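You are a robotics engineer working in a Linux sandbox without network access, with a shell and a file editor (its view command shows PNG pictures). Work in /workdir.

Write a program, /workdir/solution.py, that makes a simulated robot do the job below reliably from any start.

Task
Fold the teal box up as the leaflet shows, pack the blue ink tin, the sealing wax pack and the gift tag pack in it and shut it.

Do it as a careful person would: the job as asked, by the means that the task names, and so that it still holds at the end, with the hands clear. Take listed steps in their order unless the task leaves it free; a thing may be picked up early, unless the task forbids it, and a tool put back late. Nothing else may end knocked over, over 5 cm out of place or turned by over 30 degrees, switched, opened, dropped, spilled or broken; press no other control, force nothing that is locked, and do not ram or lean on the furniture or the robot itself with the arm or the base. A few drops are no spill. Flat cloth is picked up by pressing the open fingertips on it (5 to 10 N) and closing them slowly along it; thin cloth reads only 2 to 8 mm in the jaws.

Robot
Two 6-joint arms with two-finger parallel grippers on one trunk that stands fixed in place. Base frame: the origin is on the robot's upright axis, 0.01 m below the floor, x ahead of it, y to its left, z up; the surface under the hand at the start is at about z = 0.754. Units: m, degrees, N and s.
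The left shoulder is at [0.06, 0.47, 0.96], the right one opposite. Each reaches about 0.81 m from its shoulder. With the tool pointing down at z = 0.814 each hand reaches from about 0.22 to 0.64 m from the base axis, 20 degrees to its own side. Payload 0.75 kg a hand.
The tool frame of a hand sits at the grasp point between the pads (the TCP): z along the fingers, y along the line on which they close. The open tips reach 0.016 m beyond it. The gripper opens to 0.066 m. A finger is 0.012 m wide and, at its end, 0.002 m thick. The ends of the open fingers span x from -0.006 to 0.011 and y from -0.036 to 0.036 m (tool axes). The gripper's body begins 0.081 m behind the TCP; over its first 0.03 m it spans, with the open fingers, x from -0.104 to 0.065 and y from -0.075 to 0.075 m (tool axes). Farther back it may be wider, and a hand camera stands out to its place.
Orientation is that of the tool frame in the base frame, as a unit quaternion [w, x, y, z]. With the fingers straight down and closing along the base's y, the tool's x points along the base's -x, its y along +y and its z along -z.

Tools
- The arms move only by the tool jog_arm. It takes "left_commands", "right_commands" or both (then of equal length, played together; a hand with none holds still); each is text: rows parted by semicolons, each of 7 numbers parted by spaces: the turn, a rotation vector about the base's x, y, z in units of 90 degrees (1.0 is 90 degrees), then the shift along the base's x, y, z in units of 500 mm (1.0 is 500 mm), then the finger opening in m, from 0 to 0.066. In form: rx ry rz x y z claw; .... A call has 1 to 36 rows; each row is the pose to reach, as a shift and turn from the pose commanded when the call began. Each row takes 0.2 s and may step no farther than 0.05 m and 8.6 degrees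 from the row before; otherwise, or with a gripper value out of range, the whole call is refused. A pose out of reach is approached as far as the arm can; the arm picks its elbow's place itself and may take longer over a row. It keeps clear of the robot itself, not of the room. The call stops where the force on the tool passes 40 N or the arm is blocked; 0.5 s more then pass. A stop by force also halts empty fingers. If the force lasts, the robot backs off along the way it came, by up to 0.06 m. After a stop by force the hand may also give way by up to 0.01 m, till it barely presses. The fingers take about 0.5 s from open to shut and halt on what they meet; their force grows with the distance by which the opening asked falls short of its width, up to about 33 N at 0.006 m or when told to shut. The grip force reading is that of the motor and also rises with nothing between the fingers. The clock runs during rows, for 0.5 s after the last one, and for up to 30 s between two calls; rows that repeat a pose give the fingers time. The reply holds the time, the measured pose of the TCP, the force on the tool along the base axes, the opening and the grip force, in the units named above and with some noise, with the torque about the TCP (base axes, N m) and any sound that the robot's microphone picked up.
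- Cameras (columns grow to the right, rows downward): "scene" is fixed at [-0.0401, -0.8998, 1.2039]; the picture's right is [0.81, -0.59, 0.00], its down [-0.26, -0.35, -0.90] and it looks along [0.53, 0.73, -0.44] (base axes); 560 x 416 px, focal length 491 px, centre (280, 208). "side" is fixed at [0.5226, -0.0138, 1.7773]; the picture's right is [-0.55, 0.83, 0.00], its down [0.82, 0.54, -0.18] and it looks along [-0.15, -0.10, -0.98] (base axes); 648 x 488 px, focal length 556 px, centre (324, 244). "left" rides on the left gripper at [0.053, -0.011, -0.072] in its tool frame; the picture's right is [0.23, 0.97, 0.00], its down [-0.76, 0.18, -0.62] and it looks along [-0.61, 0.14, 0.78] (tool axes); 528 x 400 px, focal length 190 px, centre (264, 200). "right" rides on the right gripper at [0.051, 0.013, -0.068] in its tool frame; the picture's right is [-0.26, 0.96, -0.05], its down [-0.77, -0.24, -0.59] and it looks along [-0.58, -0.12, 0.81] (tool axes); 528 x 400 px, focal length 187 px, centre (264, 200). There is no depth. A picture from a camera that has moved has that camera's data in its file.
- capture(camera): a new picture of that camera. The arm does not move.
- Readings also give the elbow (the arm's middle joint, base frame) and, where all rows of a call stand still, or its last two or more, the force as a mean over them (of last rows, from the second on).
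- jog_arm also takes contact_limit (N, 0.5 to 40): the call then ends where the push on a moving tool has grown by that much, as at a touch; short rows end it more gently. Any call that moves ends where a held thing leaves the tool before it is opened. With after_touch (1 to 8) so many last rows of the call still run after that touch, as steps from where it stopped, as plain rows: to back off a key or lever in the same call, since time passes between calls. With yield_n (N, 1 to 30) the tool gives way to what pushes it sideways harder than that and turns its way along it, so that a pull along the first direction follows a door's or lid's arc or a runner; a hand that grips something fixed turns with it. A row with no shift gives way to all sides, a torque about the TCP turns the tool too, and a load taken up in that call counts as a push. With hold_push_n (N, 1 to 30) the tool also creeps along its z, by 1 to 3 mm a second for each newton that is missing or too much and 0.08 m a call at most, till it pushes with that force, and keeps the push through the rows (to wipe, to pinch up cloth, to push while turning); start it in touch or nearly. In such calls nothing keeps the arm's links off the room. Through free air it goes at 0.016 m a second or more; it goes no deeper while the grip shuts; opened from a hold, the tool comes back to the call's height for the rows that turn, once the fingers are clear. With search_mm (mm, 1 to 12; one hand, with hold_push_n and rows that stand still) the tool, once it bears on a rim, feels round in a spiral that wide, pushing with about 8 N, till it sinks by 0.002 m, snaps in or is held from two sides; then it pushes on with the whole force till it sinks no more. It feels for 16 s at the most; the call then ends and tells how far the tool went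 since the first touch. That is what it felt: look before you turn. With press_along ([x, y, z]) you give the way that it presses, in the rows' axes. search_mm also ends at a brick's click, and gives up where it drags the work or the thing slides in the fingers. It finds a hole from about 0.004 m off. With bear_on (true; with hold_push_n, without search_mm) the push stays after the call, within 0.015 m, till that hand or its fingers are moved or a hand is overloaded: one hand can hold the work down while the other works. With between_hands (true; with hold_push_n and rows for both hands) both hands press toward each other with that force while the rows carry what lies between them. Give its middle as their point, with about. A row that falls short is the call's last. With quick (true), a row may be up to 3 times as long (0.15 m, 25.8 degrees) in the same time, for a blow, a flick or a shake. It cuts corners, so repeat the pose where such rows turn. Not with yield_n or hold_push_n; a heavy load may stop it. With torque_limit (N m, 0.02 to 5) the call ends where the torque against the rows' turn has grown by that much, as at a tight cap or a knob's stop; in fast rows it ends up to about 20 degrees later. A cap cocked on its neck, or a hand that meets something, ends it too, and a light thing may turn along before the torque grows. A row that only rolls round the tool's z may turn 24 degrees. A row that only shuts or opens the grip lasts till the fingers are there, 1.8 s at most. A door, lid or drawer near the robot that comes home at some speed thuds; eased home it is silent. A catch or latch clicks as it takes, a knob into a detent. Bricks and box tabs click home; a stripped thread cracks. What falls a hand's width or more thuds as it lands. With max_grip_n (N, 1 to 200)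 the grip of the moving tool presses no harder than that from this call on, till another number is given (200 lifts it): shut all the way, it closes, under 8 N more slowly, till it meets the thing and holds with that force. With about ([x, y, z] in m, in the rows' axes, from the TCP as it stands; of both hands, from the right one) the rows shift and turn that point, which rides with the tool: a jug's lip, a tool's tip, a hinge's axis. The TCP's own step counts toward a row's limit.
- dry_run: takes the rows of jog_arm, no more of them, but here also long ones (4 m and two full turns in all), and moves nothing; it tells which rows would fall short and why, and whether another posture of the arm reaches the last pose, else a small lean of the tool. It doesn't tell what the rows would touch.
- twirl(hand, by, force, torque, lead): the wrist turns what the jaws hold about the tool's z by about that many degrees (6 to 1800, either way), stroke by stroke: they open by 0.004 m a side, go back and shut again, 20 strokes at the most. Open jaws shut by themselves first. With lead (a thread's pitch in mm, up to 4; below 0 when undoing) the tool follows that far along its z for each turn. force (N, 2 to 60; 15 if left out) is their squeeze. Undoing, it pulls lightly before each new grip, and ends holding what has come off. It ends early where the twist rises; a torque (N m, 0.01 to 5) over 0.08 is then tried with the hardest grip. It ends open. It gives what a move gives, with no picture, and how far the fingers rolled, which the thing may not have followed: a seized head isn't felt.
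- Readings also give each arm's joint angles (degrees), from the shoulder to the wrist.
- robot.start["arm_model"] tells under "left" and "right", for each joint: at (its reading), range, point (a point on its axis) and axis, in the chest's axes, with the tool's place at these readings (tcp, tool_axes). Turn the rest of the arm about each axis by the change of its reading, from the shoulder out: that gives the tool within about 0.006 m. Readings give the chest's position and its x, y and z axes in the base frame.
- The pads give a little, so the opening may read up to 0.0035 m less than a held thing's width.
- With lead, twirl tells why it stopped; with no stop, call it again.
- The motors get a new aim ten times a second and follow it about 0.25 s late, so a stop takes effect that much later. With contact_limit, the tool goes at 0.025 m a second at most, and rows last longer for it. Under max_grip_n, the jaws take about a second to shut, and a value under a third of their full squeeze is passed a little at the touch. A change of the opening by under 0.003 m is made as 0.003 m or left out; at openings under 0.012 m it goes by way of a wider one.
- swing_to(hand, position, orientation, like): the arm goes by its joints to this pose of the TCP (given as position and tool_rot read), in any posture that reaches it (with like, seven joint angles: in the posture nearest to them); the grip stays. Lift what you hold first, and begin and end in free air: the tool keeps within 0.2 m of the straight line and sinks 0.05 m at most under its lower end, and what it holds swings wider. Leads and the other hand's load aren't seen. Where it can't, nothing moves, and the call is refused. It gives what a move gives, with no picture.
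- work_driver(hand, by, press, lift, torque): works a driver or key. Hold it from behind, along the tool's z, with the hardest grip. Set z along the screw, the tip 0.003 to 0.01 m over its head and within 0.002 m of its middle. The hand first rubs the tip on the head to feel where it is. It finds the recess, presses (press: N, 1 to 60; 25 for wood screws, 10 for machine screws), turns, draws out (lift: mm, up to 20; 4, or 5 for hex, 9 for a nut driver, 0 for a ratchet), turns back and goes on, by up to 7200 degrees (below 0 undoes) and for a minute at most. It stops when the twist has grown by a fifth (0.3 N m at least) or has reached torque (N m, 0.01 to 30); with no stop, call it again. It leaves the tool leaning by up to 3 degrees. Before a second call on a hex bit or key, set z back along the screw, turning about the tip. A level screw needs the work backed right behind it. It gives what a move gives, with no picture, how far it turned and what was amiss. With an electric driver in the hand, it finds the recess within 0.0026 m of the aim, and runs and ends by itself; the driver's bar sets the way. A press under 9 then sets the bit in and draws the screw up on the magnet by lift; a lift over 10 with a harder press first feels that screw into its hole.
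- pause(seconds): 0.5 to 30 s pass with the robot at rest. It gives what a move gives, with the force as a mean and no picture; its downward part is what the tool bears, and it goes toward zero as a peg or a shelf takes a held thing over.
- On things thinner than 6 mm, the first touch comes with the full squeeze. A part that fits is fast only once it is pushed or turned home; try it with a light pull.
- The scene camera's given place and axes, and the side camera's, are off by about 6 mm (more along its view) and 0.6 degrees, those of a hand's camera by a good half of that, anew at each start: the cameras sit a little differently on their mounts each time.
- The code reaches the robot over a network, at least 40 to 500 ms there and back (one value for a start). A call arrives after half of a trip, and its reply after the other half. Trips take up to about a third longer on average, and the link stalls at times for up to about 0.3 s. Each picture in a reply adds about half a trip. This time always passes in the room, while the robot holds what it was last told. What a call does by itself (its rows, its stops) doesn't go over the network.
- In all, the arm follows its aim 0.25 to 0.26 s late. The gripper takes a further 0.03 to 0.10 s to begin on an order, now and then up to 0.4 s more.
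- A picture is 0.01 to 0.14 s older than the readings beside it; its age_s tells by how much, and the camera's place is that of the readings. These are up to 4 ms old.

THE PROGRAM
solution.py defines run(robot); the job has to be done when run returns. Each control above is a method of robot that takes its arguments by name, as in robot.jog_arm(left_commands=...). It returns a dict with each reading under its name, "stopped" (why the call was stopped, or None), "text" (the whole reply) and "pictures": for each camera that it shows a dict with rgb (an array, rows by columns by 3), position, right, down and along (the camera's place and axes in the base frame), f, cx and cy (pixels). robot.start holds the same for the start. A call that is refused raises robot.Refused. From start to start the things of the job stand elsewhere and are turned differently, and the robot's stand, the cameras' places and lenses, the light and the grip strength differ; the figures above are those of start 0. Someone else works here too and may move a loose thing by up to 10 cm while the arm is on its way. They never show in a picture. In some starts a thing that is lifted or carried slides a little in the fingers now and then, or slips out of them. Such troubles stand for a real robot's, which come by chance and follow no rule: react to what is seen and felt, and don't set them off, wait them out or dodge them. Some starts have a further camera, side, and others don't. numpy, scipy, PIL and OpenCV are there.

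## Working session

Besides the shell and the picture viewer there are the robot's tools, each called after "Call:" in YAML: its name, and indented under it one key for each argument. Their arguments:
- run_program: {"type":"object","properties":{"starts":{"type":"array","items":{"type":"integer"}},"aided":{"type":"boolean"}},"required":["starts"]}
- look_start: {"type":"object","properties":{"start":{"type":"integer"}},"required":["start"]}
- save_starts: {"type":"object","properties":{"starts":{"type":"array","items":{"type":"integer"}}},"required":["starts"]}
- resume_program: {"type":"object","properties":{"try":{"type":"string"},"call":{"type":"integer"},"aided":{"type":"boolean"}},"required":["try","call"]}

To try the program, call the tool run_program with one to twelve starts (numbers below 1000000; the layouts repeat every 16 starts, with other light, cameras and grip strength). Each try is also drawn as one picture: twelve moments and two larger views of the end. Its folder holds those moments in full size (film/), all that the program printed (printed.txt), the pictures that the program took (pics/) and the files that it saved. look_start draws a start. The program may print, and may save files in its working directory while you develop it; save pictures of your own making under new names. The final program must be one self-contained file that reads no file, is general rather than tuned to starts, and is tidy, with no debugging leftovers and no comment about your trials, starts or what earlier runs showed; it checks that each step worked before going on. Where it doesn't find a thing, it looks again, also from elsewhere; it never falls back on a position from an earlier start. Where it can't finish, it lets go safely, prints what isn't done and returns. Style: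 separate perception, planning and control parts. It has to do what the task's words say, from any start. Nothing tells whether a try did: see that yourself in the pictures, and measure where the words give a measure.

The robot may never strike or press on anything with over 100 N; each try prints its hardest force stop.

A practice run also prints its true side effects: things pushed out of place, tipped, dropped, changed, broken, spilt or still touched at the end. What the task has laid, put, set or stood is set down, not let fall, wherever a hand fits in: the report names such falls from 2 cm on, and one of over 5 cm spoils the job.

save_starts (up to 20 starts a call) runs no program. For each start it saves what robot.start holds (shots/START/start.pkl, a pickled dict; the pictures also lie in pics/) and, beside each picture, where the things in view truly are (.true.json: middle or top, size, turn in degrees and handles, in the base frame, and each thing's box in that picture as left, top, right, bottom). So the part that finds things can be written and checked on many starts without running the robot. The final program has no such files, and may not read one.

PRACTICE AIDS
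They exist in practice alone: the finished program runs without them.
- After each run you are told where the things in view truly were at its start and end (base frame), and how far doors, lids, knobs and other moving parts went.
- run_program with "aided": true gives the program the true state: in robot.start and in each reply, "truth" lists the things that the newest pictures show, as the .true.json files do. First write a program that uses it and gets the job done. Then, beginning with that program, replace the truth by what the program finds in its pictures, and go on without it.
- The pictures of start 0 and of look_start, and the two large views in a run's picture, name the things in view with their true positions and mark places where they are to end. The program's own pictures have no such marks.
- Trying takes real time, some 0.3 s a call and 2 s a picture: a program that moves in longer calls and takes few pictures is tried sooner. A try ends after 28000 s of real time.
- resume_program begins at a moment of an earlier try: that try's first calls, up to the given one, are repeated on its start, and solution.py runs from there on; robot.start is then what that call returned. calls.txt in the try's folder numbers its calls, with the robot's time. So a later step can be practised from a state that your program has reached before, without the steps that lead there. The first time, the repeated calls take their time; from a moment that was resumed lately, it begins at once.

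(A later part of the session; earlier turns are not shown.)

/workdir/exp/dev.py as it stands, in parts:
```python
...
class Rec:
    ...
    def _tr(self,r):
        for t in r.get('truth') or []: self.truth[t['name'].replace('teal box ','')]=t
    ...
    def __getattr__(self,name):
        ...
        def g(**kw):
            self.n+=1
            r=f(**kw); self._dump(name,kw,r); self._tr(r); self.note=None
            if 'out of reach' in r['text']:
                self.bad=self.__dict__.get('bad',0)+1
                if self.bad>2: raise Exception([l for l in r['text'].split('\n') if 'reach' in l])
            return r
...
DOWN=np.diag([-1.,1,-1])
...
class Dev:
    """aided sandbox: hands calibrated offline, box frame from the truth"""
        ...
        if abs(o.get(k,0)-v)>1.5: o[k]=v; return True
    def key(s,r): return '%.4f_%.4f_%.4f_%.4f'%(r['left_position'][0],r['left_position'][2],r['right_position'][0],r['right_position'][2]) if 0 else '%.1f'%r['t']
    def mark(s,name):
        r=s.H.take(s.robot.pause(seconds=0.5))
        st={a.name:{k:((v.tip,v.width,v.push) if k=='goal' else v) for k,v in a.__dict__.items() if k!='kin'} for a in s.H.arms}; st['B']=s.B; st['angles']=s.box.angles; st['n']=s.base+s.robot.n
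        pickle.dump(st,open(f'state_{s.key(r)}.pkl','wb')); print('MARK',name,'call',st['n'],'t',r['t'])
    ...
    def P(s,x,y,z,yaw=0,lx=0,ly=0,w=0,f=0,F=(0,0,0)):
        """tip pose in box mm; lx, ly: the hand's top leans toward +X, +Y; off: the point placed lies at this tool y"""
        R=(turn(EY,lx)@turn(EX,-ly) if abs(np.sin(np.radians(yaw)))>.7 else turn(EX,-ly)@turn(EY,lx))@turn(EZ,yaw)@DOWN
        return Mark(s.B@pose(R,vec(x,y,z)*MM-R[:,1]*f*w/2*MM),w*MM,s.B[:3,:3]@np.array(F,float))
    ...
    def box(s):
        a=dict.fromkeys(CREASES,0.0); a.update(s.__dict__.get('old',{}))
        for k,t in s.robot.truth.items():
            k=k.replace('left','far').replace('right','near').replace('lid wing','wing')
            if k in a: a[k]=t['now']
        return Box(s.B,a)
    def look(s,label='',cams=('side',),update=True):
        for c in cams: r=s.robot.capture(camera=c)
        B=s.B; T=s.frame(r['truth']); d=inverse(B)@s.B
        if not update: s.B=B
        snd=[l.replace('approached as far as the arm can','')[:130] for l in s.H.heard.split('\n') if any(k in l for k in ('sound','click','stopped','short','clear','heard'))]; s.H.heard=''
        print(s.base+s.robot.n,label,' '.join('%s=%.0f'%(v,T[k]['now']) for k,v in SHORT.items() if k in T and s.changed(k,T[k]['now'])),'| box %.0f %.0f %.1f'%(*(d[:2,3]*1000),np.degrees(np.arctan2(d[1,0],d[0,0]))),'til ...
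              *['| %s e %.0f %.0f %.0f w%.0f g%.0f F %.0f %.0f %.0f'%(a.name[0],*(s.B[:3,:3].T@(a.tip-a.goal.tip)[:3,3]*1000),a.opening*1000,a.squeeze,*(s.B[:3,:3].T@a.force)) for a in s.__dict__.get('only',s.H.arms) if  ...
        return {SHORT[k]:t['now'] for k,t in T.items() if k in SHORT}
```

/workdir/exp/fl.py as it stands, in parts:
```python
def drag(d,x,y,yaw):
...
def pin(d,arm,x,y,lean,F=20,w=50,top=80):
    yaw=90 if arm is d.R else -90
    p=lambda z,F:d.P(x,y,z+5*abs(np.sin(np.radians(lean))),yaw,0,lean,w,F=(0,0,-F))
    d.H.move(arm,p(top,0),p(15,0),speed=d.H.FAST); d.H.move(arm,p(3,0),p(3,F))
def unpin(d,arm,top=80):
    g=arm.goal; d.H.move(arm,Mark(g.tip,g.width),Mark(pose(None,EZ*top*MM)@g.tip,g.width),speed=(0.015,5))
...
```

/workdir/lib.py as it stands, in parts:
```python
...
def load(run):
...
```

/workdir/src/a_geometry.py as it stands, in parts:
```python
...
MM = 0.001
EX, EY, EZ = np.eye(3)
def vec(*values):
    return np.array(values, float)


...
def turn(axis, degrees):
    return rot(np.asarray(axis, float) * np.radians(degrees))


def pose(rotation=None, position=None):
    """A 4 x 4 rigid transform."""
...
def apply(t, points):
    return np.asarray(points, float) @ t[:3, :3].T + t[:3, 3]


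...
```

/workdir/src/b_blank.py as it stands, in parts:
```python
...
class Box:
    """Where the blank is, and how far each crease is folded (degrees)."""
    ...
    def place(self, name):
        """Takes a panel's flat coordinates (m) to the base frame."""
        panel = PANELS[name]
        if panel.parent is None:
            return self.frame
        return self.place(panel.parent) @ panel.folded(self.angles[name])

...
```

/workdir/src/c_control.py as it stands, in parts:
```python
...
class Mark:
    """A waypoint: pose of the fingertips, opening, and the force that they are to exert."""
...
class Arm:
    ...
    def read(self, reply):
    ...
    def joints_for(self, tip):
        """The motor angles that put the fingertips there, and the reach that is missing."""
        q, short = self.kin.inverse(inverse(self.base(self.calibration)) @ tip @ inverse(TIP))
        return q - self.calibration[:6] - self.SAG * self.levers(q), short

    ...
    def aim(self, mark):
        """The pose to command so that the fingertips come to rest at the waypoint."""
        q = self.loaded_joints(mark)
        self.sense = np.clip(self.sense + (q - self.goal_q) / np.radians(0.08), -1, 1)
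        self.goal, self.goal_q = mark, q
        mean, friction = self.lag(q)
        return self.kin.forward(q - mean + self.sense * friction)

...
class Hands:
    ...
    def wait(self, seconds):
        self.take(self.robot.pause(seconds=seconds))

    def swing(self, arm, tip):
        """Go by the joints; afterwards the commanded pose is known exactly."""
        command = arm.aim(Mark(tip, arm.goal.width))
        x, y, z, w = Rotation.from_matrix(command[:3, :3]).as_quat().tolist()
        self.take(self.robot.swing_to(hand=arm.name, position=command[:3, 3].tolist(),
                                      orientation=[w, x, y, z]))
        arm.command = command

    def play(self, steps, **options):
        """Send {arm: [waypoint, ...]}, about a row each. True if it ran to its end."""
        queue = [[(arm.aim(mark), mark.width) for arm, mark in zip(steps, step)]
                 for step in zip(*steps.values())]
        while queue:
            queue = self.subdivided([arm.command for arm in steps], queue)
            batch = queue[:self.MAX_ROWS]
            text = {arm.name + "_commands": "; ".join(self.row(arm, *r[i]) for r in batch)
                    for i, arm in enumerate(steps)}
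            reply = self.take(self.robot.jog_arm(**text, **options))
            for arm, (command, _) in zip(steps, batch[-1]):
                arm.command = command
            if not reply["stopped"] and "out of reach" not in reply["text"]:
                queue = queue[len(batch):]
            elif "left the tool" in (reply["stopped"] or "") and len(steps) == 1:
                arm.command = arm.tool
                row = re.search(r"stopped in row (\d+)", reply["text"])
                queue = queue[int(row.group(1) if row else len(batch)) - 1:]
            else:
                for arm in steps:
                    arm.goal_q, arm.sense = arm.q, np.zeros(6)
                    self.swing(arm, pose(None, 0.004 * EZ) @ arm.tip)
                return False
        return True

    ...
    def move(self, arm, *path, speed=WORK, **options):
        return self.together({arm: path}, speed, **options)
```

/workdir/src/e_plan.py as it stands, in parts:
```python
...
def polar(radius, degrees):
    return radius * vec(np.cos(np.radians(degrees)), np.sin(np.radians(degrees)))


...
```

View /workdir/tmp/m.png

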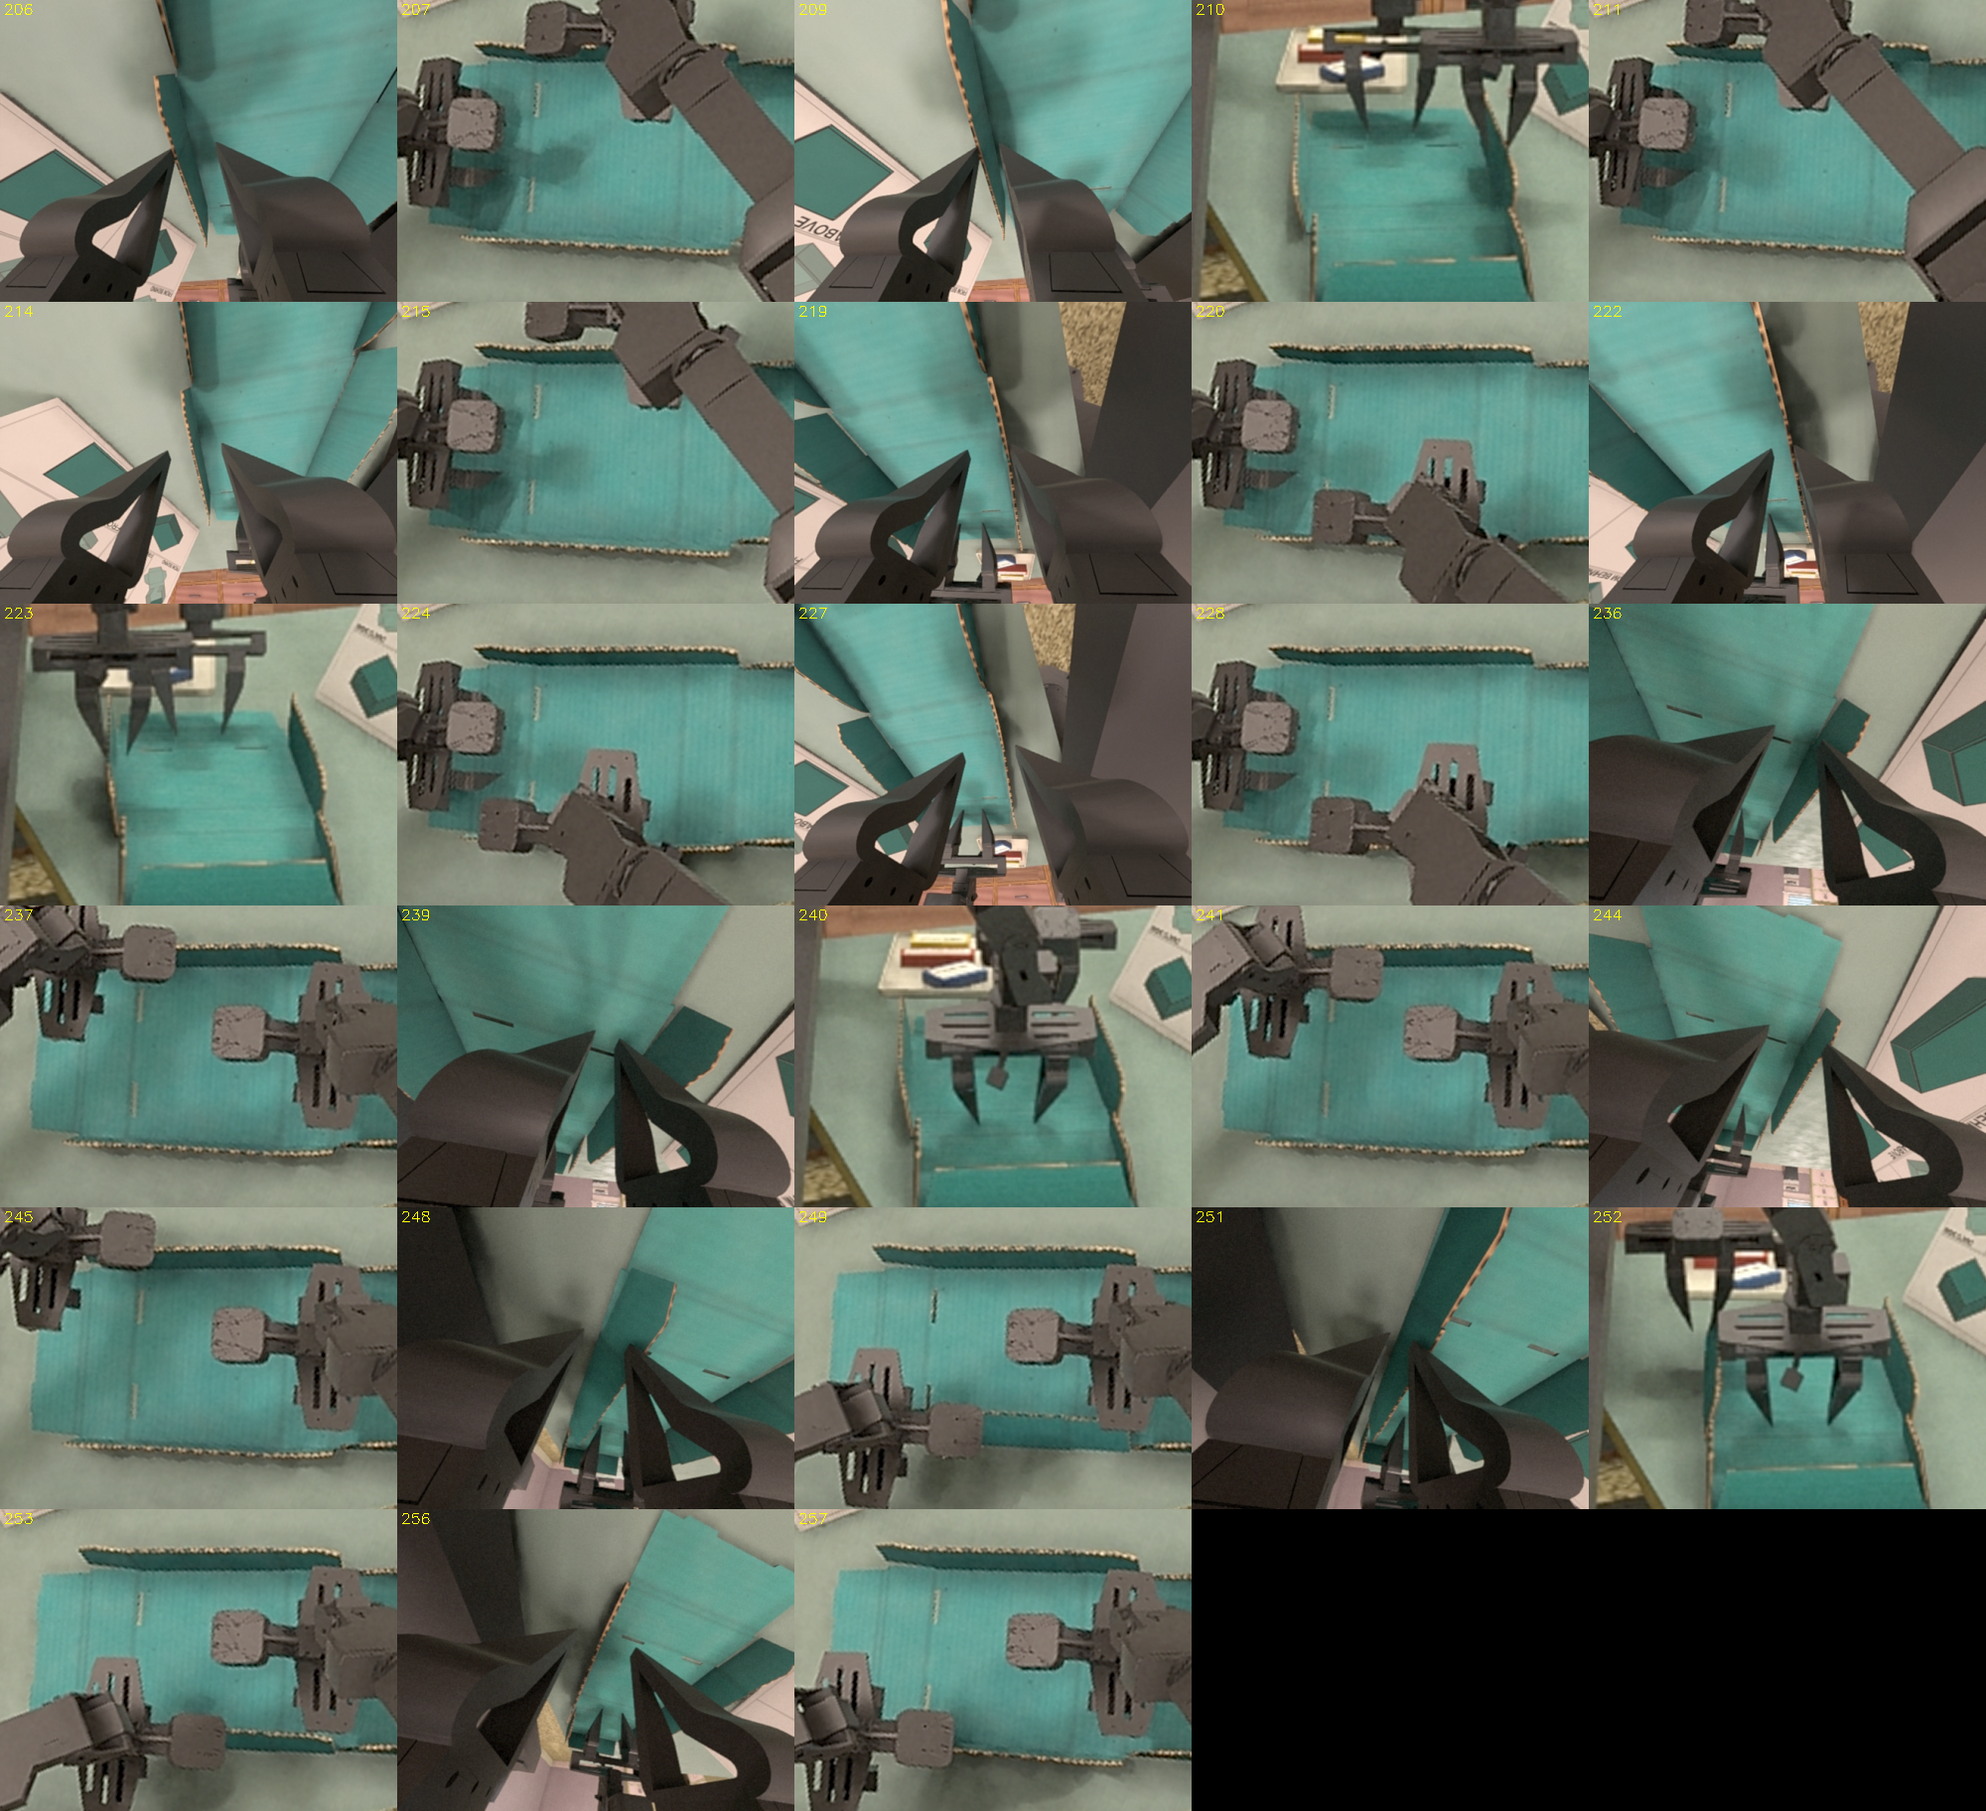

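```bash
cd /workdir && python3 - <<'E'
import re
s=open('src/c_control.py').read()
s=s.replace('''        """Go by the joints; afterwards the commanded pose is known exactly."""
        command = arm.aim(Mark(tip, arm.goal.width))
        x, y''','''        self.set_command(arm, arm.aim(Mark(tip, arm.goal.width)))

    def set_command(self, arm, command):
        """Go by the joints; afterwards the commanded pose is known exactly."""
        x, y''')
s=s.replace('''            elif "left the tool" in (reply["stopped"] or "") and len(steps) == 1:
                arm.command = arm.tool
                row = re.search(r"stopped in row (\\d+)", reply["text"])
                queue = queue[int(row.group(1) if row else len(batch)) - 1:]
''','''            elif "left the tool" in (reply["stopped"] or ""):
                row = re.search(r"stopped in row (\\d+)", reply["text"])
                done = int(row.group(1)) if row else len(batch)
                for arm, (command, _) in zip(steps, batch[done - 1]):
                    self.set_command(arm, command)
                queue = queue[done:]
''')
open('src/c_control.py','w').write(s)
s=open('exp/dev.py').read()
s=s.replace("""        for c in cams: r=s.robot.capture(camera=c)
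""","""        r=s.robot.last
        for c in cams: r=s.robot.capture(camera=c)
""").replace("self._tr(r); self.note=None\n","self._tr(r); self.note=None; self.last=r\n")
open('exp/dev.py','w').write(s)
E
cat > exp/e16.py <<'E'
def ear(d,arm,side,end,last=155,hold=8,h=25):
    H=d.H; d.only=[arm]; name=f'{side} {end} ear'; s=1 if side=='far' else -1; e=1 if end=='front' else -1
    T=d.box.place(side+' side'); yaw=90 if arm is d.R else -90
    def M(ui,v,h=h,uo=None):
        uo=max(ui+2,2) if uo is None else uo
        p=apply(T,vec(s*(94+h),e*(78.3+v),1.5-(ui+uo)/2)*MM)
        return Mark(pose(d.B[:3,:3]@turn(EZ,yaw)@DOWN,p),(uo-ui)*MM)
    def A(th):
        c=polar(38,th+90)+polar(1.5,th); return M(c[0]+np.interp(th,[70,110],[9,1.4]),c[1]+10)
    H.move(arm,M(20,45,80),M(20,45),speed=H.FAST); d.look('',('side',))
    for t in list(range(0,91,15))+[105,120,135,last]:
        H.move(arm,A(t)); d.look(name+' %d'%t,(arm.name,'side') if t%45==0 else (),False)
    H.wait(hold)
    H.move(arm,*[A(t) for t in np.linspace(last,110,4)],M(-36,25,35,8),M(-36,25,80,8),speed=(0.012,5)); d.look('  rest',(arm.name,'side'))
def run(robot):
    d=Dev(robot); H=d.H; R=d.R; L=d.L; P=d.P
    H.swing(R,R.tip); d.look()
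    pin(d,L,0,110,25); ear(d,R,'far','back',h=35); ear(d,R,'near','back',h=20); unpin(d,L); d.mark('back ears')
E
./mk e16
```

```text
(no output)
```

Call:
resume_program:
  try: "029_start1"
  call: 275
  aided: true

```text
start 1: the program ran to its end; ended at 545 s after 57 calls; force stops 3, the hardest at 42 N; side effects: order box inner is still touched; order box right back ear is still touched; picture: runs/030_start1/film.png
truly, at the start (base frame, m): teal box middle [0.333, -0.059, 0.753], turned -173.0 degrees; blue ink tin middle [0.344, 0.212, 0.765], turned 32.0 degrees; teal box inside top [0.333, -0.061, 0.755], turned -173.0 degrees; sealing wax pack middle [0.328, 0.29, 0.766], turned -6.0 degrees; gift tag pack middle [0.337, 0.364, 0.764], turned 171.0 degrees; teal box front wall middle [0.32, 0.048, 0.753], turned to -0.0 degrees (shut 90.0, open 0.0); teal box wall top middle [0.317, 0.078, 0.753], turned to -0.0 degrees (shut 90.0, open 0.0); teal box left front ear middle [0.44, 0.062, 0.753], turned to -0.0 degrees (shut 90.0, open 0.0); teal box inner wall middle [0.313, 0.107, 0.753], turned to -0.0 degrees (shut 90.0, open 0.0); teal box left side middle [0.453, -0.045, 0.753], turned to 0.0 degrees (shut 90.0, open 0.0); teal box right front ear middle [0.201, 0.033, 0.753], turned to -0.0 degrees (shut 90.0, open 0.0); teal box right side middle [0.213, -0.073, 0.753], turned to 0.0 degrees (shut 90.0, open 0.0); teal box back wall middle [0.346, -0.167, 0.753], turned to -0.0 degrees (shut 90.0, open 0.0); teal box left back ear middle [0.465, -0.152, 0.753], turned to 0.0 degrees (shut 90.0, open 0.0); teal box right back ear middle [0.226, -0.18, 0.753], turned to 0.0 degrees (shut 90.0, open 0.0); picking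 tray middle [0.342, 0.292, 0.758], turned -7.0 degrees
truly, at the end (base frame, m): teal box middle [0.325, -0.069, 0.787], turned -158.0 degrees; blue ink tin middle [0.344, 0.212, 0.765], turned 32.0 degrees; teal box inside top [0.326, -0.07, 0.788], turned -158.0 degrees; sealing wax pack middle [0.328, 0.29, 0.766], turned -6.0 degrees; gift tag pack middle [0.337, 0.364, 0.764], turned 171.0 degrees; teal box right back ear middle [0.297, -0.194, 0.842], turned to 4.7 degrees (shut 90.0, open 0.0); teal box right side middle [0.254, -0.096, 0.837], turned to 103.4 degrees (shut 90.0, open 0.0); teal box left side middle [0.42, -0.03, 0.783], turned to 78.5 degrees (shut 90.0, open 0.0); teal box back wall middle [0.366, -0.169, 0.792], turned to -2.7 degrees (shut 90.0, open 0.0); teal box right lid wing middle [0.333, -0.297, 0.836], turned to 94.4 degrees (shut 90.0, open 0.0); teal box left front ear middle [0.381, 0.07, 0.776], turned to -4.9 degrees (shut 90.0, open 0.0); teal box front wall middle [0.284, 0.031, 0.782], turned to 1.8 degrees (shut 90.0, open 0.0); teal box lid middle [0.404, -0.265, 0.791], turned to -1.3 degrees (shut 90.0, open 0.0); teal box wall top middle [0.273, 0.059, 0.781], turned to 1.0 degrees (shut 90.0, open 0.0); teal box left back ear middle [0.461, -0.129, 0.789], turned to 0.3 degrees (shut 90.0, open 0.0); teal box right front ear middle [0.212, 0.003, 0.831], turned to -1.1 degrees (shut 90.0, open 0.0)
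truly, parts that move: teal box front wall turns from 90 (shut) to 0 (open) degrees: -0 at the start, -0 to 1.8 on the way, 1.8 at the end; teal box wall top turns from 90 (shut) to 0 (open) degrees: -0 at the start, -0 to 7.4 on the way, 1 at the end; teal box left front ear turns from 90 (shut) to 0 (open) degrees: -0 at the start, -18.2 to 0.7 on the way, -4.9 at the end; teal box inner wall turns from 90 (shut) to 0 (open) degrees: -0 at the start, -0 to 5.8 on the way, 5.8 at the end; teal box left side turns from 90 (shut) to 0 (open) degrees: 0 at the start, 0 to 142.7 on the way, 78.5 at the end; teal box right front ear turns from 90 (shut) to 0 (open) degrees: -0 at the start, -7.9 to -0 on the way, -1.1 at the end; teal box right side turns from 90 (shut) to 0 (open) degrees: 0 at the start, 0 to 138.5 on the way, 103.4 at the end; teal box back wall turns from 90 (shut) to 0 (open) degrees: -0 at the start, -7.6 to 0.1 on the way, -2.7 at the end
277  LS=85 RS=79 LFE=-7 LBE=-7 LW=98 | box 0 0 0.0  | l e 2 -1 1 w60 g0 F -1 1 0 | r e 1 1 2 w66 g0 F 1 0 -3
281   | box 1 -2 0.0  | r e 0 -2 -0 w2 g0 F 1 0 2
284 far back ear 0 LS=87 LBE=0 | box 0 0 0.0  | r e 1 -1 1 w2 g0 F 8 4 -2
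285 far back ear 15 LS=91 LBE=7 | box 0 0 0.0  | r e 2 -2 0 w2 g0 F 7 4 -2
286 far back ear 30 LS=97 LBE=12 | box 0 0 0.0  | r e 3 -5 0 w10 g0 F 8 4 -3
289 far back ear 45 LS=103 LBE=13 BW=-2 | box 0 0 0.0  | r e 5 -8 0 w19 g0 F 4 -0 -3
290 far back ear 60 LS=110 LBE=11 LID=2 | box 0 0 0.0 tilt 1 | r e 7 -7 1 w25 g0 F -4 -7 3
291 far back ear 75 LS=117 LBE=10 BW=-4 | box 0 0 0.0 tilt 1 | r e 9 -7 1 w30 g0 F -3 -6 3
294 far back ear 90 LS=128 LBE=4 BW=-2 | box 0 0 0.0 tilt 1 | r e 6 -5 1 w36 g0 F -2 -6 3
295 far back ear 105 LBE=1 BW=-0 LID=0 | box 0 -0 -0.2  | r e 5 -4 1 w36 g0 F -3 -6 1
296 far back ear 120  | box 0 -0 -0.2  | r e 5 -4 1 w36 g0 F -3 -7 3
299 far back ear 135 LS=124 | box 0 -0 -0.2  | r e 4 -4 1 w29 g0 F -4 -6 2
300 far back ear 155 LS=112 | box 0 -0 -0.2  | r e 3 -3 1 w18 g0 F -5 -6 1
304   rest LS=85 | box 0 -0 -0.2  | r e -0 1 1 w45 g0 F 1 0 -4
306  RS=81 RW=94 | box 0 0 -0.0  | r e -1 1 0 w1 g0 F -0 1 2
309 near back ear 0 RS=88 RBE=6 | box 0 0 -0.0  | r e -2 -0 -1 w1 g0 F -3 -2 1
310 near back ear 15 RS=94 RBE=9 | box 0 0 -0.0  | r e -3 -1 -0 w1 g0 F -5 -4 2
311 near back ear 30 RS=103 RBE=12 | box 0 0 -0.0  | r e -3 -2 -1 w10 g0 F -4 -5 2
314 near back ear 45 RS=114 BW=-4 LID=3 | box 0 0 -0.0 tilt 1 | r e -2 -3 -1 w19 g0 F -4 -6 2
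315 near back ear 60 RS=117 | box 0 0 -0.0 tilt 1 | r e -7 -6 -3 w24 g0 F -8 -10 4
316 near back ear 75 RS=125 RFE=-2 FW=2 BW=-7 LID=6 | box -0 0 0.2 tilt 2 | r e -10 -9 -3 w28 g0 F -12 -13 7
319 near back ear 90  | box 2 1 0.4 tilt 2 | r e -11 -17 -3 w33 g0 F -15 -24 17
321 near back ear 105 RS=122 RBE=8 BW=-4 LID=0 | box 6 3 0.8 tilt 2 | r e -1 -1 -1 w34 g0 F -0 1 -6 stopped in row 2 (right hand): the force on the tool passed its limit at 40 N (the readings are from after the stop); the commande
322 near back ear 120 RS=118 RBE=10 LID=2 | box 19 33 -1.6 tilt 2 | r e -1 -3 -2 w34 g0 F -5 -6 2
325 near back ear 135  | box 17 38 -3.1 tilt 2 | r e 0 -4 -1 w28 g0 F -4 -7 1
326 near back ear 155  | box 12 45 -4.1 tilt 2 | r e 2 -2 0 w18 g0 F -2 -6 3
330   rest RS=114 RBE=8 WT=7 IW=6 LID=-1 | box 6 4 4.1 tilt 15 | r e 0 1 -1 w45 g0 F 2 3 -7
MARK back ears call 332 t 544.6
```

```bash
cd /workdir
cat > exp/e16.py <<'E'
def ear(d,arm,side,end,last=155,hold=8,h=30,r=36,wall=87):
    H=d.H; d.only=[arm]; name=f'{side} {end} ear'; s=1 if side=='far' else -1; e=1 if end=='front' else -1
    b0=d.box
    def M(th,wall,w,up=0,fl=0):
        b=Box(d.B,b0.angles); b.angles[name]=th; b.angles[side+' side']=wall
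        p=apply(b.place(name),vec(s*(94+h),e*(78.3+r),1.5)*MM)
        return Mark(pose(d.B[:3,:3]@turn(EZ,90+180*fl+s*e*th)@DOWN,p+EZ*up*MM),w*MM)
    fl=min((0,1),key=lambda fl:max(abs(arm.joints_for(M(t,90,0,0,fl).tip)[0][5]) for t in (0,50,100,150)))
    print('flip',fl,[np.degrees(arm.joints_for(M(t,90,0,0,f).tip)[0][5]).round() for f in (0,1) for t in (0,150)])
    t0,w0=b0.angles[name],b0.angles[side+' side']
    H.swing(arm,M(t0,w0,30,50,fl).tip)
    H.move(arm,M(t0,w0,30,50,fl),M(t0,w0,30,0,fl),speed=H.FAST); H.move(arm,M(t0,w0,0,0,fl)); d.look('grip',(arm.name,'side'),False)
    for t in list(range(0,136,15))+[last]:
        H.move(arm,M(t,wall,0,0,fl),speed=(.01,8)); d.look(name+' %d'%t,(arm.name,'side') if t%45==0 else (),False)
    H.wait(hold)
    H.move(arm,*[M(t,wall,0,0,fl) for t in np.linspace(last,95,5)],M(92,wall,25,0,fl),M(92,wall,25,50,fl),speed=(0.012,8)); d.look('  rest',(arm.name,'side'))
def run(robot):
    d=Dev(robot); H=d.H; R=d.R; L=d.L; P=d.P
    H.swing(R,R.tip); d.look()
    pin(d,L,0,110,25); d.look(); ear(d,R,'far','back'); ear(d,R,'near','back'); unpin(d,L); d.mark('back ears')
E
./mk e16
```

```text
(no output)
```

Call:
resume_program:
  try: "029_start1"
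  call: 275
  aided: true

```text
start 1: the program ran to its end; ended at 549 s after 63 calls; force stops 0; side effects: none; picture: runs/031_start1/film.png
truly, at the start (base frame, m): teal box middle [0.333, -0.059, 0.753], turned -173.0 degrees; blue ink tin middle [0.344, 0.212, 0.765], turned 32.0 degrees; teal box inside top [0.333, -0.061, 0.755], turned -173.0 degrees; sealing wax pack middle [0.328, 0.29, 0.766], turned -6.0 degrees; gift tag pack middle [0.337, 0.364, 0.764], turned 171.0 degrees; teal box front wall middle [0.32, 0.048, 0.753], turned to -0.0 degrees (shut 90.0, open 0.0); teal box wall top middle [0.317, 0.078, 0.753], turned to -0.0 degrees (shut 90.0, open 0.0); teal box left front ear middle [0.44, 0.062, 0.753], turned to -0.0 degrees (shut 90.0, open 0.0); teal box inner wall middle [0.313, 0.107, 0.753], turned to -0.0 degrees (shut 90.0, open 0.0); teal box left side middle [0.453, -0.045, 0.753], turned to 0.0 degrees (shut 90.0, open 0.0); teal box right front ear middle [0.201, 0.033, 0.753], turned to -0.0 degrees (shut 90.0, open 0.0); teal box right side middle [0.213, -0.073, 0.753], turned to 0.0 degrees (shut 90.0, open 0.0); teal box back wall middle [0.346, -0.167, 0.753], turned to -0.0 degrees (shut 90.0, open 0.0); teal box left back ear middle [0.465, -0.152, 0.753], turned to 0.0 degrees (shut 90.0, open 0.0); teal box right back ear middle [0.226, -0.18, 0.753], turned to 0.0 degrees (shut 90.0, open 0.0); picking tray middle [0.342, 0.292, 0.758], turned -7.0 degrees
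truly, at the end (base frame, m): teal box middle [0.367, -0.1, 0.753], turned 177.0 degrees; blue ink tin middle [0.344, 0.212, 0.765], turned 32.0 degrees; teal box inside top [0.367, -0.102, 0.755], turned 177.0 degrees; sealing wax pack middle [0.328, 0.29, 0.766], turned -6.0 degrees; gift tag pack middle [0.337, 0.364, 0.764], turned 171.0 degrees; teal box right back ear middle [0.293, -0.174, 0.784], turned to 92.0 degrees (shut 90.0, open 0.0); teal box front wall middle [0.372, 0.008, 0.753], turned to 0.1 degrees (shut 90.0, open 0.0); teal box wall top middle [0.374, 0.038, 0.753], turned to 0.4 degrees (shut 90.0, open 0.0); teal box inner wall middle [0.376, 0.067, 0.754], turned to 0.0 degrees (shut 90.0, open 0.0); teal box right side middle [0.268, -0.095, 0.78], turned to 80.7 degrees (shut 90.0, open 0.0); teal box back wall middle [0.361, -0.209, 0.753], turned to -0.0 degrees (shut 90.0, open 0.0); teal box right front ear middle [0.274, 0.012, 0.779], turned to -0.7 degrees (shut 90.0, open 0.0); teal box left front ear middle [0.472, 0.001, 0.779], turned to -7.1 degrees (shut 90.0, open 0.0); teal box left back ear middle [0.429, -0.182, 0.782], turned to 89.9 degrees (shut 90.0, open 0.0); teal box right lid wing middle [0.267, -0.31, 0.774], turned to 94.4 degrees (shut 90.0, open 0.0); teal box left side middle [0.463, -0.106, 0.78], turned to 85.1 degrees (shut 90.0, open 0.0)
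truly, parts that move: teal box front wall turns from 90 (shut) to 0 (open) degrees: -0 at the start, -0 to 1.1 on the way, 0.1 at the end; teal box wall top turns from 90 (shut) to 0 (open) degrees: -0 at the start, -0 to 0.4 on the way, 0.4 at the end; teal box left front ear turns from 90 (shut) to 0 (open) degrees: -0 at the start, -7.1 to -0 on the way, -7.1 at the end; teal box inner wall turns from 90 (shut) to 0 (open) degrees: -0 at the start, -0 to -0 on the way, 0 at the end; teal box left side turns from 90 (shut) to 0 (open) degrees: 0 at the start, 0 to 90 on the way, 85.1 at the end; teal box right front ear turns from 90 (shut) to 0 (open) degrees: -0 at the start, -0.7 to -0 on the way, -0.7 at the end; teal box right side turns from 90 (shut) to 0 (open) degrees: 0 at the start, 0 to 89.6 on the way, 80.7 at the end; teal box back wall turns from 90 (shut) to 0 (open) degrees: -0 at the start, -1.3 to -0 on the way, -0 at the end
277  LS=85 RS=79 LFE=-7 LBE=-7 LW=98 | box 0 0 0.0  | l e 2 -1 1 w60 g0 F -1 1 0 | r e 1 1 2 w66 g0 F 1 0 -3
280   | box 1 -2 0.0  | l e -1 -1 -1 w49 g0 F -7 8 32 | r e 1 1 2 w66 g0 F 0 -1 -3
flip 0 [np.float64(-54.0), np.float64(103.0), np.float64(125.0), np.float64(-77.0)]
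285 grip LS=88 | box 0 0 0.0  | r e -1 -1 -1 w2 g33 F -1 1 9
288 far back ear 0 LBE=-1 | box 0 0 0.0  | r e -0 -1 -1 w2 g33 F 5 3 -4
289 far back ear 15 LBE=14 | box 0 0 0.0  | r e -1 -1 -1 w2 g33 F 6 3 -4
290 far back ear 30 LBE=29 | box 0 0 0.0  | r e -1 -1 -2 w2 g33 F 5 3 -3
293 far back ear 45 LBE=45 | box 0 0 0.0  | r e -1 -1 -2 w2 g33 F 2 1 -4
294 far back ear 60 LS=90 LBE=59 | box 0 0 0.0  | r e -2 -1 -2 w2 g33 F 2 1 -4
295 far back ear 75 LBE=75 | box 0 0 0.0  | r e -2 -0 -2 w2 g33 F -7 -5 2
298 far back ear 90 LBE=90 | box 0 0 0.0  | r e -2 -0 -2 w2 g33 F -6 -5 1
299 far back ear 105 LBE=105 | box 0 0 0.0  | r e -1 -0 -1 w2 g33 F -6 -6 0
300 far back ear 120 LBE=120 | box 0 0 0.0 tilt 1 | r e -2 0 -1 w2 g33 F -5 -5 0
303 far back ear 135 LBE=134 | box 0 0 0.0 tilt 1 | r e -1 0 -1 w2 g33 F -5 -5 0
304 far back ear 155 LS=88 LBE=151 | box 0 0 0.0  | r e -3 -0 -1 w2 g33 F -7 -7 2
308   rest LS=85 LBE=90 | box 0 0 0.0  | r e 0 1 0 w25 g0 F 1 2 -3
flip 1 [np.float64(-36.0), np.float64(178.0), np.float64(144.0), np.float64(-2.0)]
313 grip RS=87 RBE=-2 RW=94 | box -0 -1 -0.3  | r e 3 -2 -1 w2 g33 F 3 -1 0
316 near back ear 0 RS=89 RBE=-0 | box -0 -1 -0.3  | r e 1 -2 -1 w2 g33 F -4 -4 2
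317 near back ear 15 RBE=14 | box -0 -1 -0.3 tilt 1 | r e 1 -2 -0 w2 g33 F -2 -2 -1
318 near back ear 30 RBE=29 | box -0 -1 -0.4 tilt 1 | r e 2 -2 0 w2 g33 F -3 -5 1
321 near back ear 45 RBE=44 | box -0 -1 -0.4 tilt 1 | r e 2 -1 1 w2 g33 F -2 -3 -0
322 near back ear 60 RBE=59 | box -0 -1 -0.4 tilt 1 | r e 3 -1 0 w2 g33 F -2 -3 -1
323 near back ear 75 RBE=74 | box -0 -1 -0.4 tilt 1 | r e 3 -0 0 w2 g33 F -1 -3 -0
326 near back ear 90 RBE=90 | box -0 -1 -0.4 tilt 1 | r e 3 -0 0 w2 g33 F -1 -3 -0
327 near back ear 105 RS=88 RBE=104 | box -0 -1 -0.3 tilt 1 | r e 3 1 1 w2 g33 F -2 -1 -2
328 near back ear 120 RBE=119 | box -0 -1 -0.3 tilt 1 | r e 2 1 0 w2 g33 F -1 -2 -1
331 near back ear 135 RBE=135 | box -0 -1 -0.3 tilt 1 | r e 2 2 -1 w2 g33 F -2 -2 -2
332 near back ear 155 RBE=155 | box -0 -1 -0.3  | r e 1 3 -1 w2 g33 F -0 2 -1
336   rest RS=81 RBE=92 | box -0 -1 -0.3  | r e 1 -1 -1 w26 g0 F -1 1 -3
MARK back ears call 338 t 548.5
```

```bash
cd /workdir
python3 - <<'E'
s=open('exp/fl.py').read()
s=s[:s.index('def ear(')]+'''def ear(d,arm,side,end,last=155,hold=8,h=30,r=36,wall=86):
    H=d.H; d.only=[arm]; name=f'{side} {end} ear'; s=1 if side=='far' else -1; e=1 if end=='front' else -1
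    b0=d.box
    def M(th,wall,w,up=0,fl=0):
        b=Box(d.B,b0.angles); b.angles[name]=th; b.angles[side+' side']=wall
        p=apply(b.place(name),vec(s*(94+h),e*(78.3+r),1.5)*MM)
        return Mark(pose(d.B[:3,:3]@turn(EZ,90+180*fl+s*e*th)@DOWN,p+EZ*up*MM),w*MM)
    def cost(fl):
        q=np.array([arm.joints_for(M(t,90,0,0,fl).tip)[0][5] for t in np.linspace(0,last,9)]); return abs(np.unwrap(q)).max()
    fl=min((0,1),key=cost)
    t0,w0=b0.angles[name],b0.angles[side+' side']
    H.swing(arm,M(t0,w0,30,50,fl).tip)
    H.move(arm,M(t0,w0,30,50,fl),M(t0,w0,30,0,fl),speed=H.FAST); H.move(arm,M(t0,w0,0,0,fl))
    H.move(arm,*[M(t,wall,0,0,fl) for t in np.linspace(t0,last,12)],speed=(.01,8)); d.look(name+' flip %d'%fl,(arm.name,'side'),False)
    H.wait(hold)
    H.move(arm,*[M(t,wall,0,0,fl) for t in np.linspace(last,95,5)],M(92,wall,25,0,fl),M(92,wall,25,50,fl),speed=(0.012,8)); d.look('  rest',(arm.name,'side'))
'''
open('exp/fl.py','w').write(s)
E
cat > exp/e16.py <<'E'
def run(robot):
    d=Dev(robot); H=d.H; R=d.R; L=d.L; P=d.P
    d.look(); H.swing(R,P(0,-200,90,90).tip); H.move(L,P(0,165,80,-90,0,25,60),speed=H.FAST)
    drag(d,0.365,-0.165,0)
    pin(d,L,-20,172,35,F=15); d.look(); ear(d,R,'far','front'); unpin(d,L,20); pin(d,L,20,172,35,F=15,top=20); ear(d,R,'near','front'); unpin(d,L); 
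    H.swing(R,P(0,-60,100,90).tip); d.mark('ears')
E
./mk e16
```

```text
(no output)
```

Call:
resume_program:
  try: "031_start1"
  call: 338
  aided: true

```text
start 1: the program ran to its end; ended at 626 s after 37 calls; force stops 0; side effects: none; picture: runs/032_start1/film.png
truly, at the start (base frame, m): teal box middle [0.333, -0.059, 0.753], turned -173.0 degrees; blue ink tin middle [0.344, 0.212, 0.765], turned 32.0 degrees; teal box inside top [0.333, -0.061, 0.755], turned -173.0 degrees; sealing wax pack middle [0.328, 0.29, 0.766], turned -6.0 degrees; gift tag pack middle [0.337, 0.364, 0.764], turned 171.0 degrees; teal box front wall middle [0.32, 0.048, 0.753], turned to -0.0 degrees (shut 90.0, open 0.0); teal box wall top middle [0.317, 0.078, 0.753], turned to -0.0 degrees (shut 90.0, open 0.0); teal box left front ear middle [0.44, 0.062, 0.753], turned to -0.0 degrees (shut 90.0, open 0.0); teal box inner wall middle [0.313, 0.107, 0.753], turned to -0.0 degrees (shut 90.0, open 0.0); teal box left side middle [0.453, -0.045, 0.753], turned to 0.0 degrees (shut 90.0, open 0.0); teal box right front ear middle [0.201, 0.033, 0.753], turned to -0.0 degrees (shut 90.0, open 0.0); teal box right side middle [0.213, -0.073, 0.753], turned to 0.0 degrees (shut 90.0, open 0.0); teal box back wall middle [0.346, -0.167, 0.753], turned to -0.0 degrees (shut 90.0, open 0.0); teal box left back ear middle [0.465, -0.152, 0.753], turned to 0.0 degrees (shut 90.0, open 0.0); teal box right back ear middle [0.226, -0.18, 0.753], turned to 0.0 degrees (shut 90.0, open 0.0); picking tray middle [0.342, 0.292, 0.758], turned -7.0 degrees
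truly, at the end (base frame, m): teal box middle [0.35, -0.163, 0.753], turned 172.0 degrees; blue ink tin middle [0.344, 0.212, 0.765], turned 32.0 degrees; teal box inside top [0.35, -0.165, 0.755], turned 172.0 degrees; sealing wax pack middle [0.328, 0.29, 0.766], turned -6.0 degrees; gift tag pack middle [0.337, 0.364, 0.764], turned 171.0 degrees; teal box inner wall middle [0.373, 0.003, 0.753], turned to 0.1 degrees (shut 90.0, open 0.0); teal box wall top middle [0.369, -0.026, 0.753], turned to -0.1 degrees (shut 90.0, open 0.0); teal box right back ear middle [0.271, -0.23, 0.784], turned to 91.8 degrees (shut 90.0, open 0.0); teal box left back ear middle [0.405, -0.25, 0.782], turned to 89.7 degrees (shut 90.0, open 0.0); teal box back wall middle [0.335, -0.27, 0.753], turned to -0.0 degrees (shut 90.0, open 0.0); teal box front wall middle [0.365, -0.056, 0.753], turned to 0.0 degrees (shut 90.0, open 0.0); teal box left front ear middle [0.427, -0.093, 0.782], turned to 86.6 degrees (shut 90.0, open 0.0); teal box left side middle [0.445, -0.176, 0.78], turned to 85.2 degrees (shut 90.0, open 0.0); teal box right side middle [0.253, -0.149, 0.78], turned to 80.9 degrees (shut 90.0, open 0.0); teal box right front ear middle [0.292, -0.074, 0.784], turned to 86.7 degrees (shut 90.0, open 0.0); teal box lid middle [0.321, -0.372, 0.753], turned to 0.0 degrees (shut 90.0, open 0.0)
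truly, parts that move: teal box front wall turns from 90 (shut) to 0 (open) degrees: -0 at the start, -1.8 to 4 on the way, 0 at the end; teal box wall top turns from 90 (shut) to 0 (open) degrees: -0 at the start, -0.1 to 1.7 on the way, -0.1 at the end; teal box left front ear turns from 90 (shut) to 0 (open) degrees: -0 at the start, -7.3 to 146 on the way, 86.6 at the end; teal box inner wall turns from 90 (shut) to 0 (open) degrees: -0 at the start, -0 to 1.8 on the way, 0.1 at the end; teal box left side turns from 90 (shut) to 0 (open) degrees: 0 at the start, 0 to 90 on the way, 85.2 at the end; teal box right front ear turns from 90 (shut) to 0 (open) degrees: -0 at the start, -2.3 to 146 on the way, 86.7 at the end; teal box right side turns from 90 (shut) to 0 (open) degrees: 0 at the start, 0 to 89.6 on the way, 80.9 at the end; teal box back wall turns from 90 (shut) to 0 (open) degrees: -0 at the start, -1.7 to 0.1 on the way, -0 at the end
339  LS=85 RS=81 LFE=-7 LBE=90 RBE=92 RW=94 | box 0 0 0.0  | l e -2 -0 -7 w49 g0 F -0 0 -3 | r e 1 -1 -1 w26 g0 F 1 2 -4
345 dragged LW=98 FL=92 | box 12 7 -1.8  | l e -2 -1 -9 w60 g0 F 0 0 -4 | r e -0 0 -0 w60 g0 F -0 2 -5
349   | box 1 -3 -0.3  | l e 1 -0 -0 w50 g0 F -4 5 27 | r e 2 0 1 w60 g0 F -1 -1 -3
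355 far front ear flip 1 LFE=146 FW=-2 WT=2 IW=2 BW=-2 | box -0 0 -0.0 tilt 2 | r e -3 5 -1 w4 g33 F -8 -4 1
359   rest LFE=87 IW=0 BW=0 | box -0 0 -0.0  | r e 1 0 0 w25 g0 F 0 -0 -3
368 near front ear flip 0 RS=88 RFE=146 FW=4 WT=-0 BW=-2 | box -30 -4 -6.4 tilt 4 | r e -16 8 -1 w2 g33 F -2 8 -3
372   rest RS=81 RFE=87 FW=-0 | box -28 -5 -5.8  | r e -2 2 -1 w25 g0 F 0 1 -4
MARK ears call 375 t 626.0
```

```bash
cd /workdir && W=500 SPAN=0.25 ./py show.py last 4 right,left,side,scene -8: ; cat > tmp/t.py <<'E'
from lib import *
L=load('032_start1')
for n,name,kw,r,note in L[22:33]:
    print(n,name,r.get('stopped'),r.get('right_joint angles'),r.get('right_position'),r.get('left_position'),r.get('left_contact_force'), r['text'][:150].replace('\n',' | '))
E
./py tmp/t.py
```

```text
22 jog_arm None [45.0, 45.3, 0.0, 59.2, -0.1, 75.8, 45.1] [0.4454, -0.0852, 0.854] [0.3578, 0.0217, 0.7811] [3.9, -4.6, -4.0] t: 593.2 | left_position: [0.3578, 0.0217, 0.7811] | left_tool_rot: [0.201, 0.715, 0.64, -0.199] | left_contact_force: [3.9, -4.6, -4.0] | left_ft_torque: [0.
23 jog_arm None [45.0, 45.3, 0.0, 59.2, -0.1, 75.8, 45.1] [0.4454, -0.0852, 0.854] [0.4016, 0.0159, 0.7731] [-3.0, 3.6, 3.2] t: 594.5 | left_position: [0.4016, 0.0159, 0.7731] | left_tool_rot: [0.202, 0.715, 0.639, -0.199] | left_contact_force: [-3.0, 3.6, 3.2] | left_ft_torque: [0.
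24 jog_arm None [45.0, 45.3, 0.0, 59.2, -0.1, 75.8, 45.1] [0.4454, -0.0852, 0.854] [0.403, 0.0142, 0.7693] [-1.6, 1.5, 23.6] t: 596.1 | left_position: [0.403, 0.0142, 0.7693] | left_tool_rot: [0.207, 0.714, 0.638, -0.2] | left_contact_force: [-1.6, 1.5, 23.6] | left_ft_torque: [-0.0
25 swing_to None [62.9, 33.3, 0.0, 81.7, 0.0, 65.3, -25.9] [0.2815, -0.0378, 0.8516] [0.4025, 0.0139, 0.7693] [-1.6, 2.2, 23.8] t: 597.9 | left_position: [0.4025, 0.0139, 0.7693] | left_tool_rot: [0.207, 0.718, 0.634, -0.2] | left_contact_force: [-1.6, 2.2, 23.8] | left_ft_torque: [0.0
26 jog_arm None [63.0, 38.1, 0.0, 83.9, 0.1, 58.2, -26.2] [0.2804, -0.0374, 0.8005] [0.4025, 0.014, 0.7693] [-1.1, 2.4, 23.2] t: 599.8 | left_position: [0.4025, 0.014, 0.7693] | left_tool_rot: [0.207, 0.718, 0.634, -0.2] | left_contact_force: [-1.1, 2.4, 23.2] | left_ft_torque: [-0.0
27 jog_arm None [62.4, 38.4, 0.0, 83.8, -0.2, 57.7, -26.6] [0.2861, -0.0381, 0.799] [0.4025, 0.0139, 0.7694] [-1.3, 2.7, 22.8] t: 601.4 | left_position: [0.4025, 0.0139, 0.7694] | left_tool_rot: [0.208, 0.717, 0.635, -0.2] | left_contact_force: [-1.3, 2.7, 22.8] | left_mean force: [-1
28 jog_arm None [58.0, 29.4, 0.0, 100.1, 1.4, 51.1, 122.0] [0.2843, -0.1048, 0.8015] [0.4051, 0.0123, 0.7695] [2.9, -3.2, 20.2] t: 606.6 | left_position: [0.4051, 0.0123, 0.7695] | left_tool_rot: [0.21, 0.71, 0.641, -0.2] | left_contact_force: [2.9, -3.2, 20.2] | left_ft_torque: [-0.12
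29 capture None None None None None taken
30 capture None None None None None taken
31 pause None [58.0, 29.4, 0.0, 100.2, 1.3, 51.0, 122.2] [0.2843, -0.1052, 0.8014] [0.4051, 0.0123, 0.7695] [3.2, -2.7, 21.2] t: 615.8 | left_position: [0.4051, 0.0123, 0.7695] | left_tool_rot: [0.21, 0.71, 0.641, -0.2] | left_contact_force: [3.2, -2.7, 21.2] | left_mean force: [3.2,
32 jog_arm None [56.2, 30.7, 0.0, 85.8, -0.1, 63.9, 59.5] [0.3223, -0.0785, 0.8536] [0.4053, 0.0125, 0.7695] [2.1, -2.0, 23.6] t: 619.7 | left_position: [0.4053, 0.0125, 0.7695] | left_tool_rot: [0.21, 0.71, 0.642, -0.2] | left_contact_force: [2.1, -2.0, 23.6] | left_ft_torque: [-0.12
```

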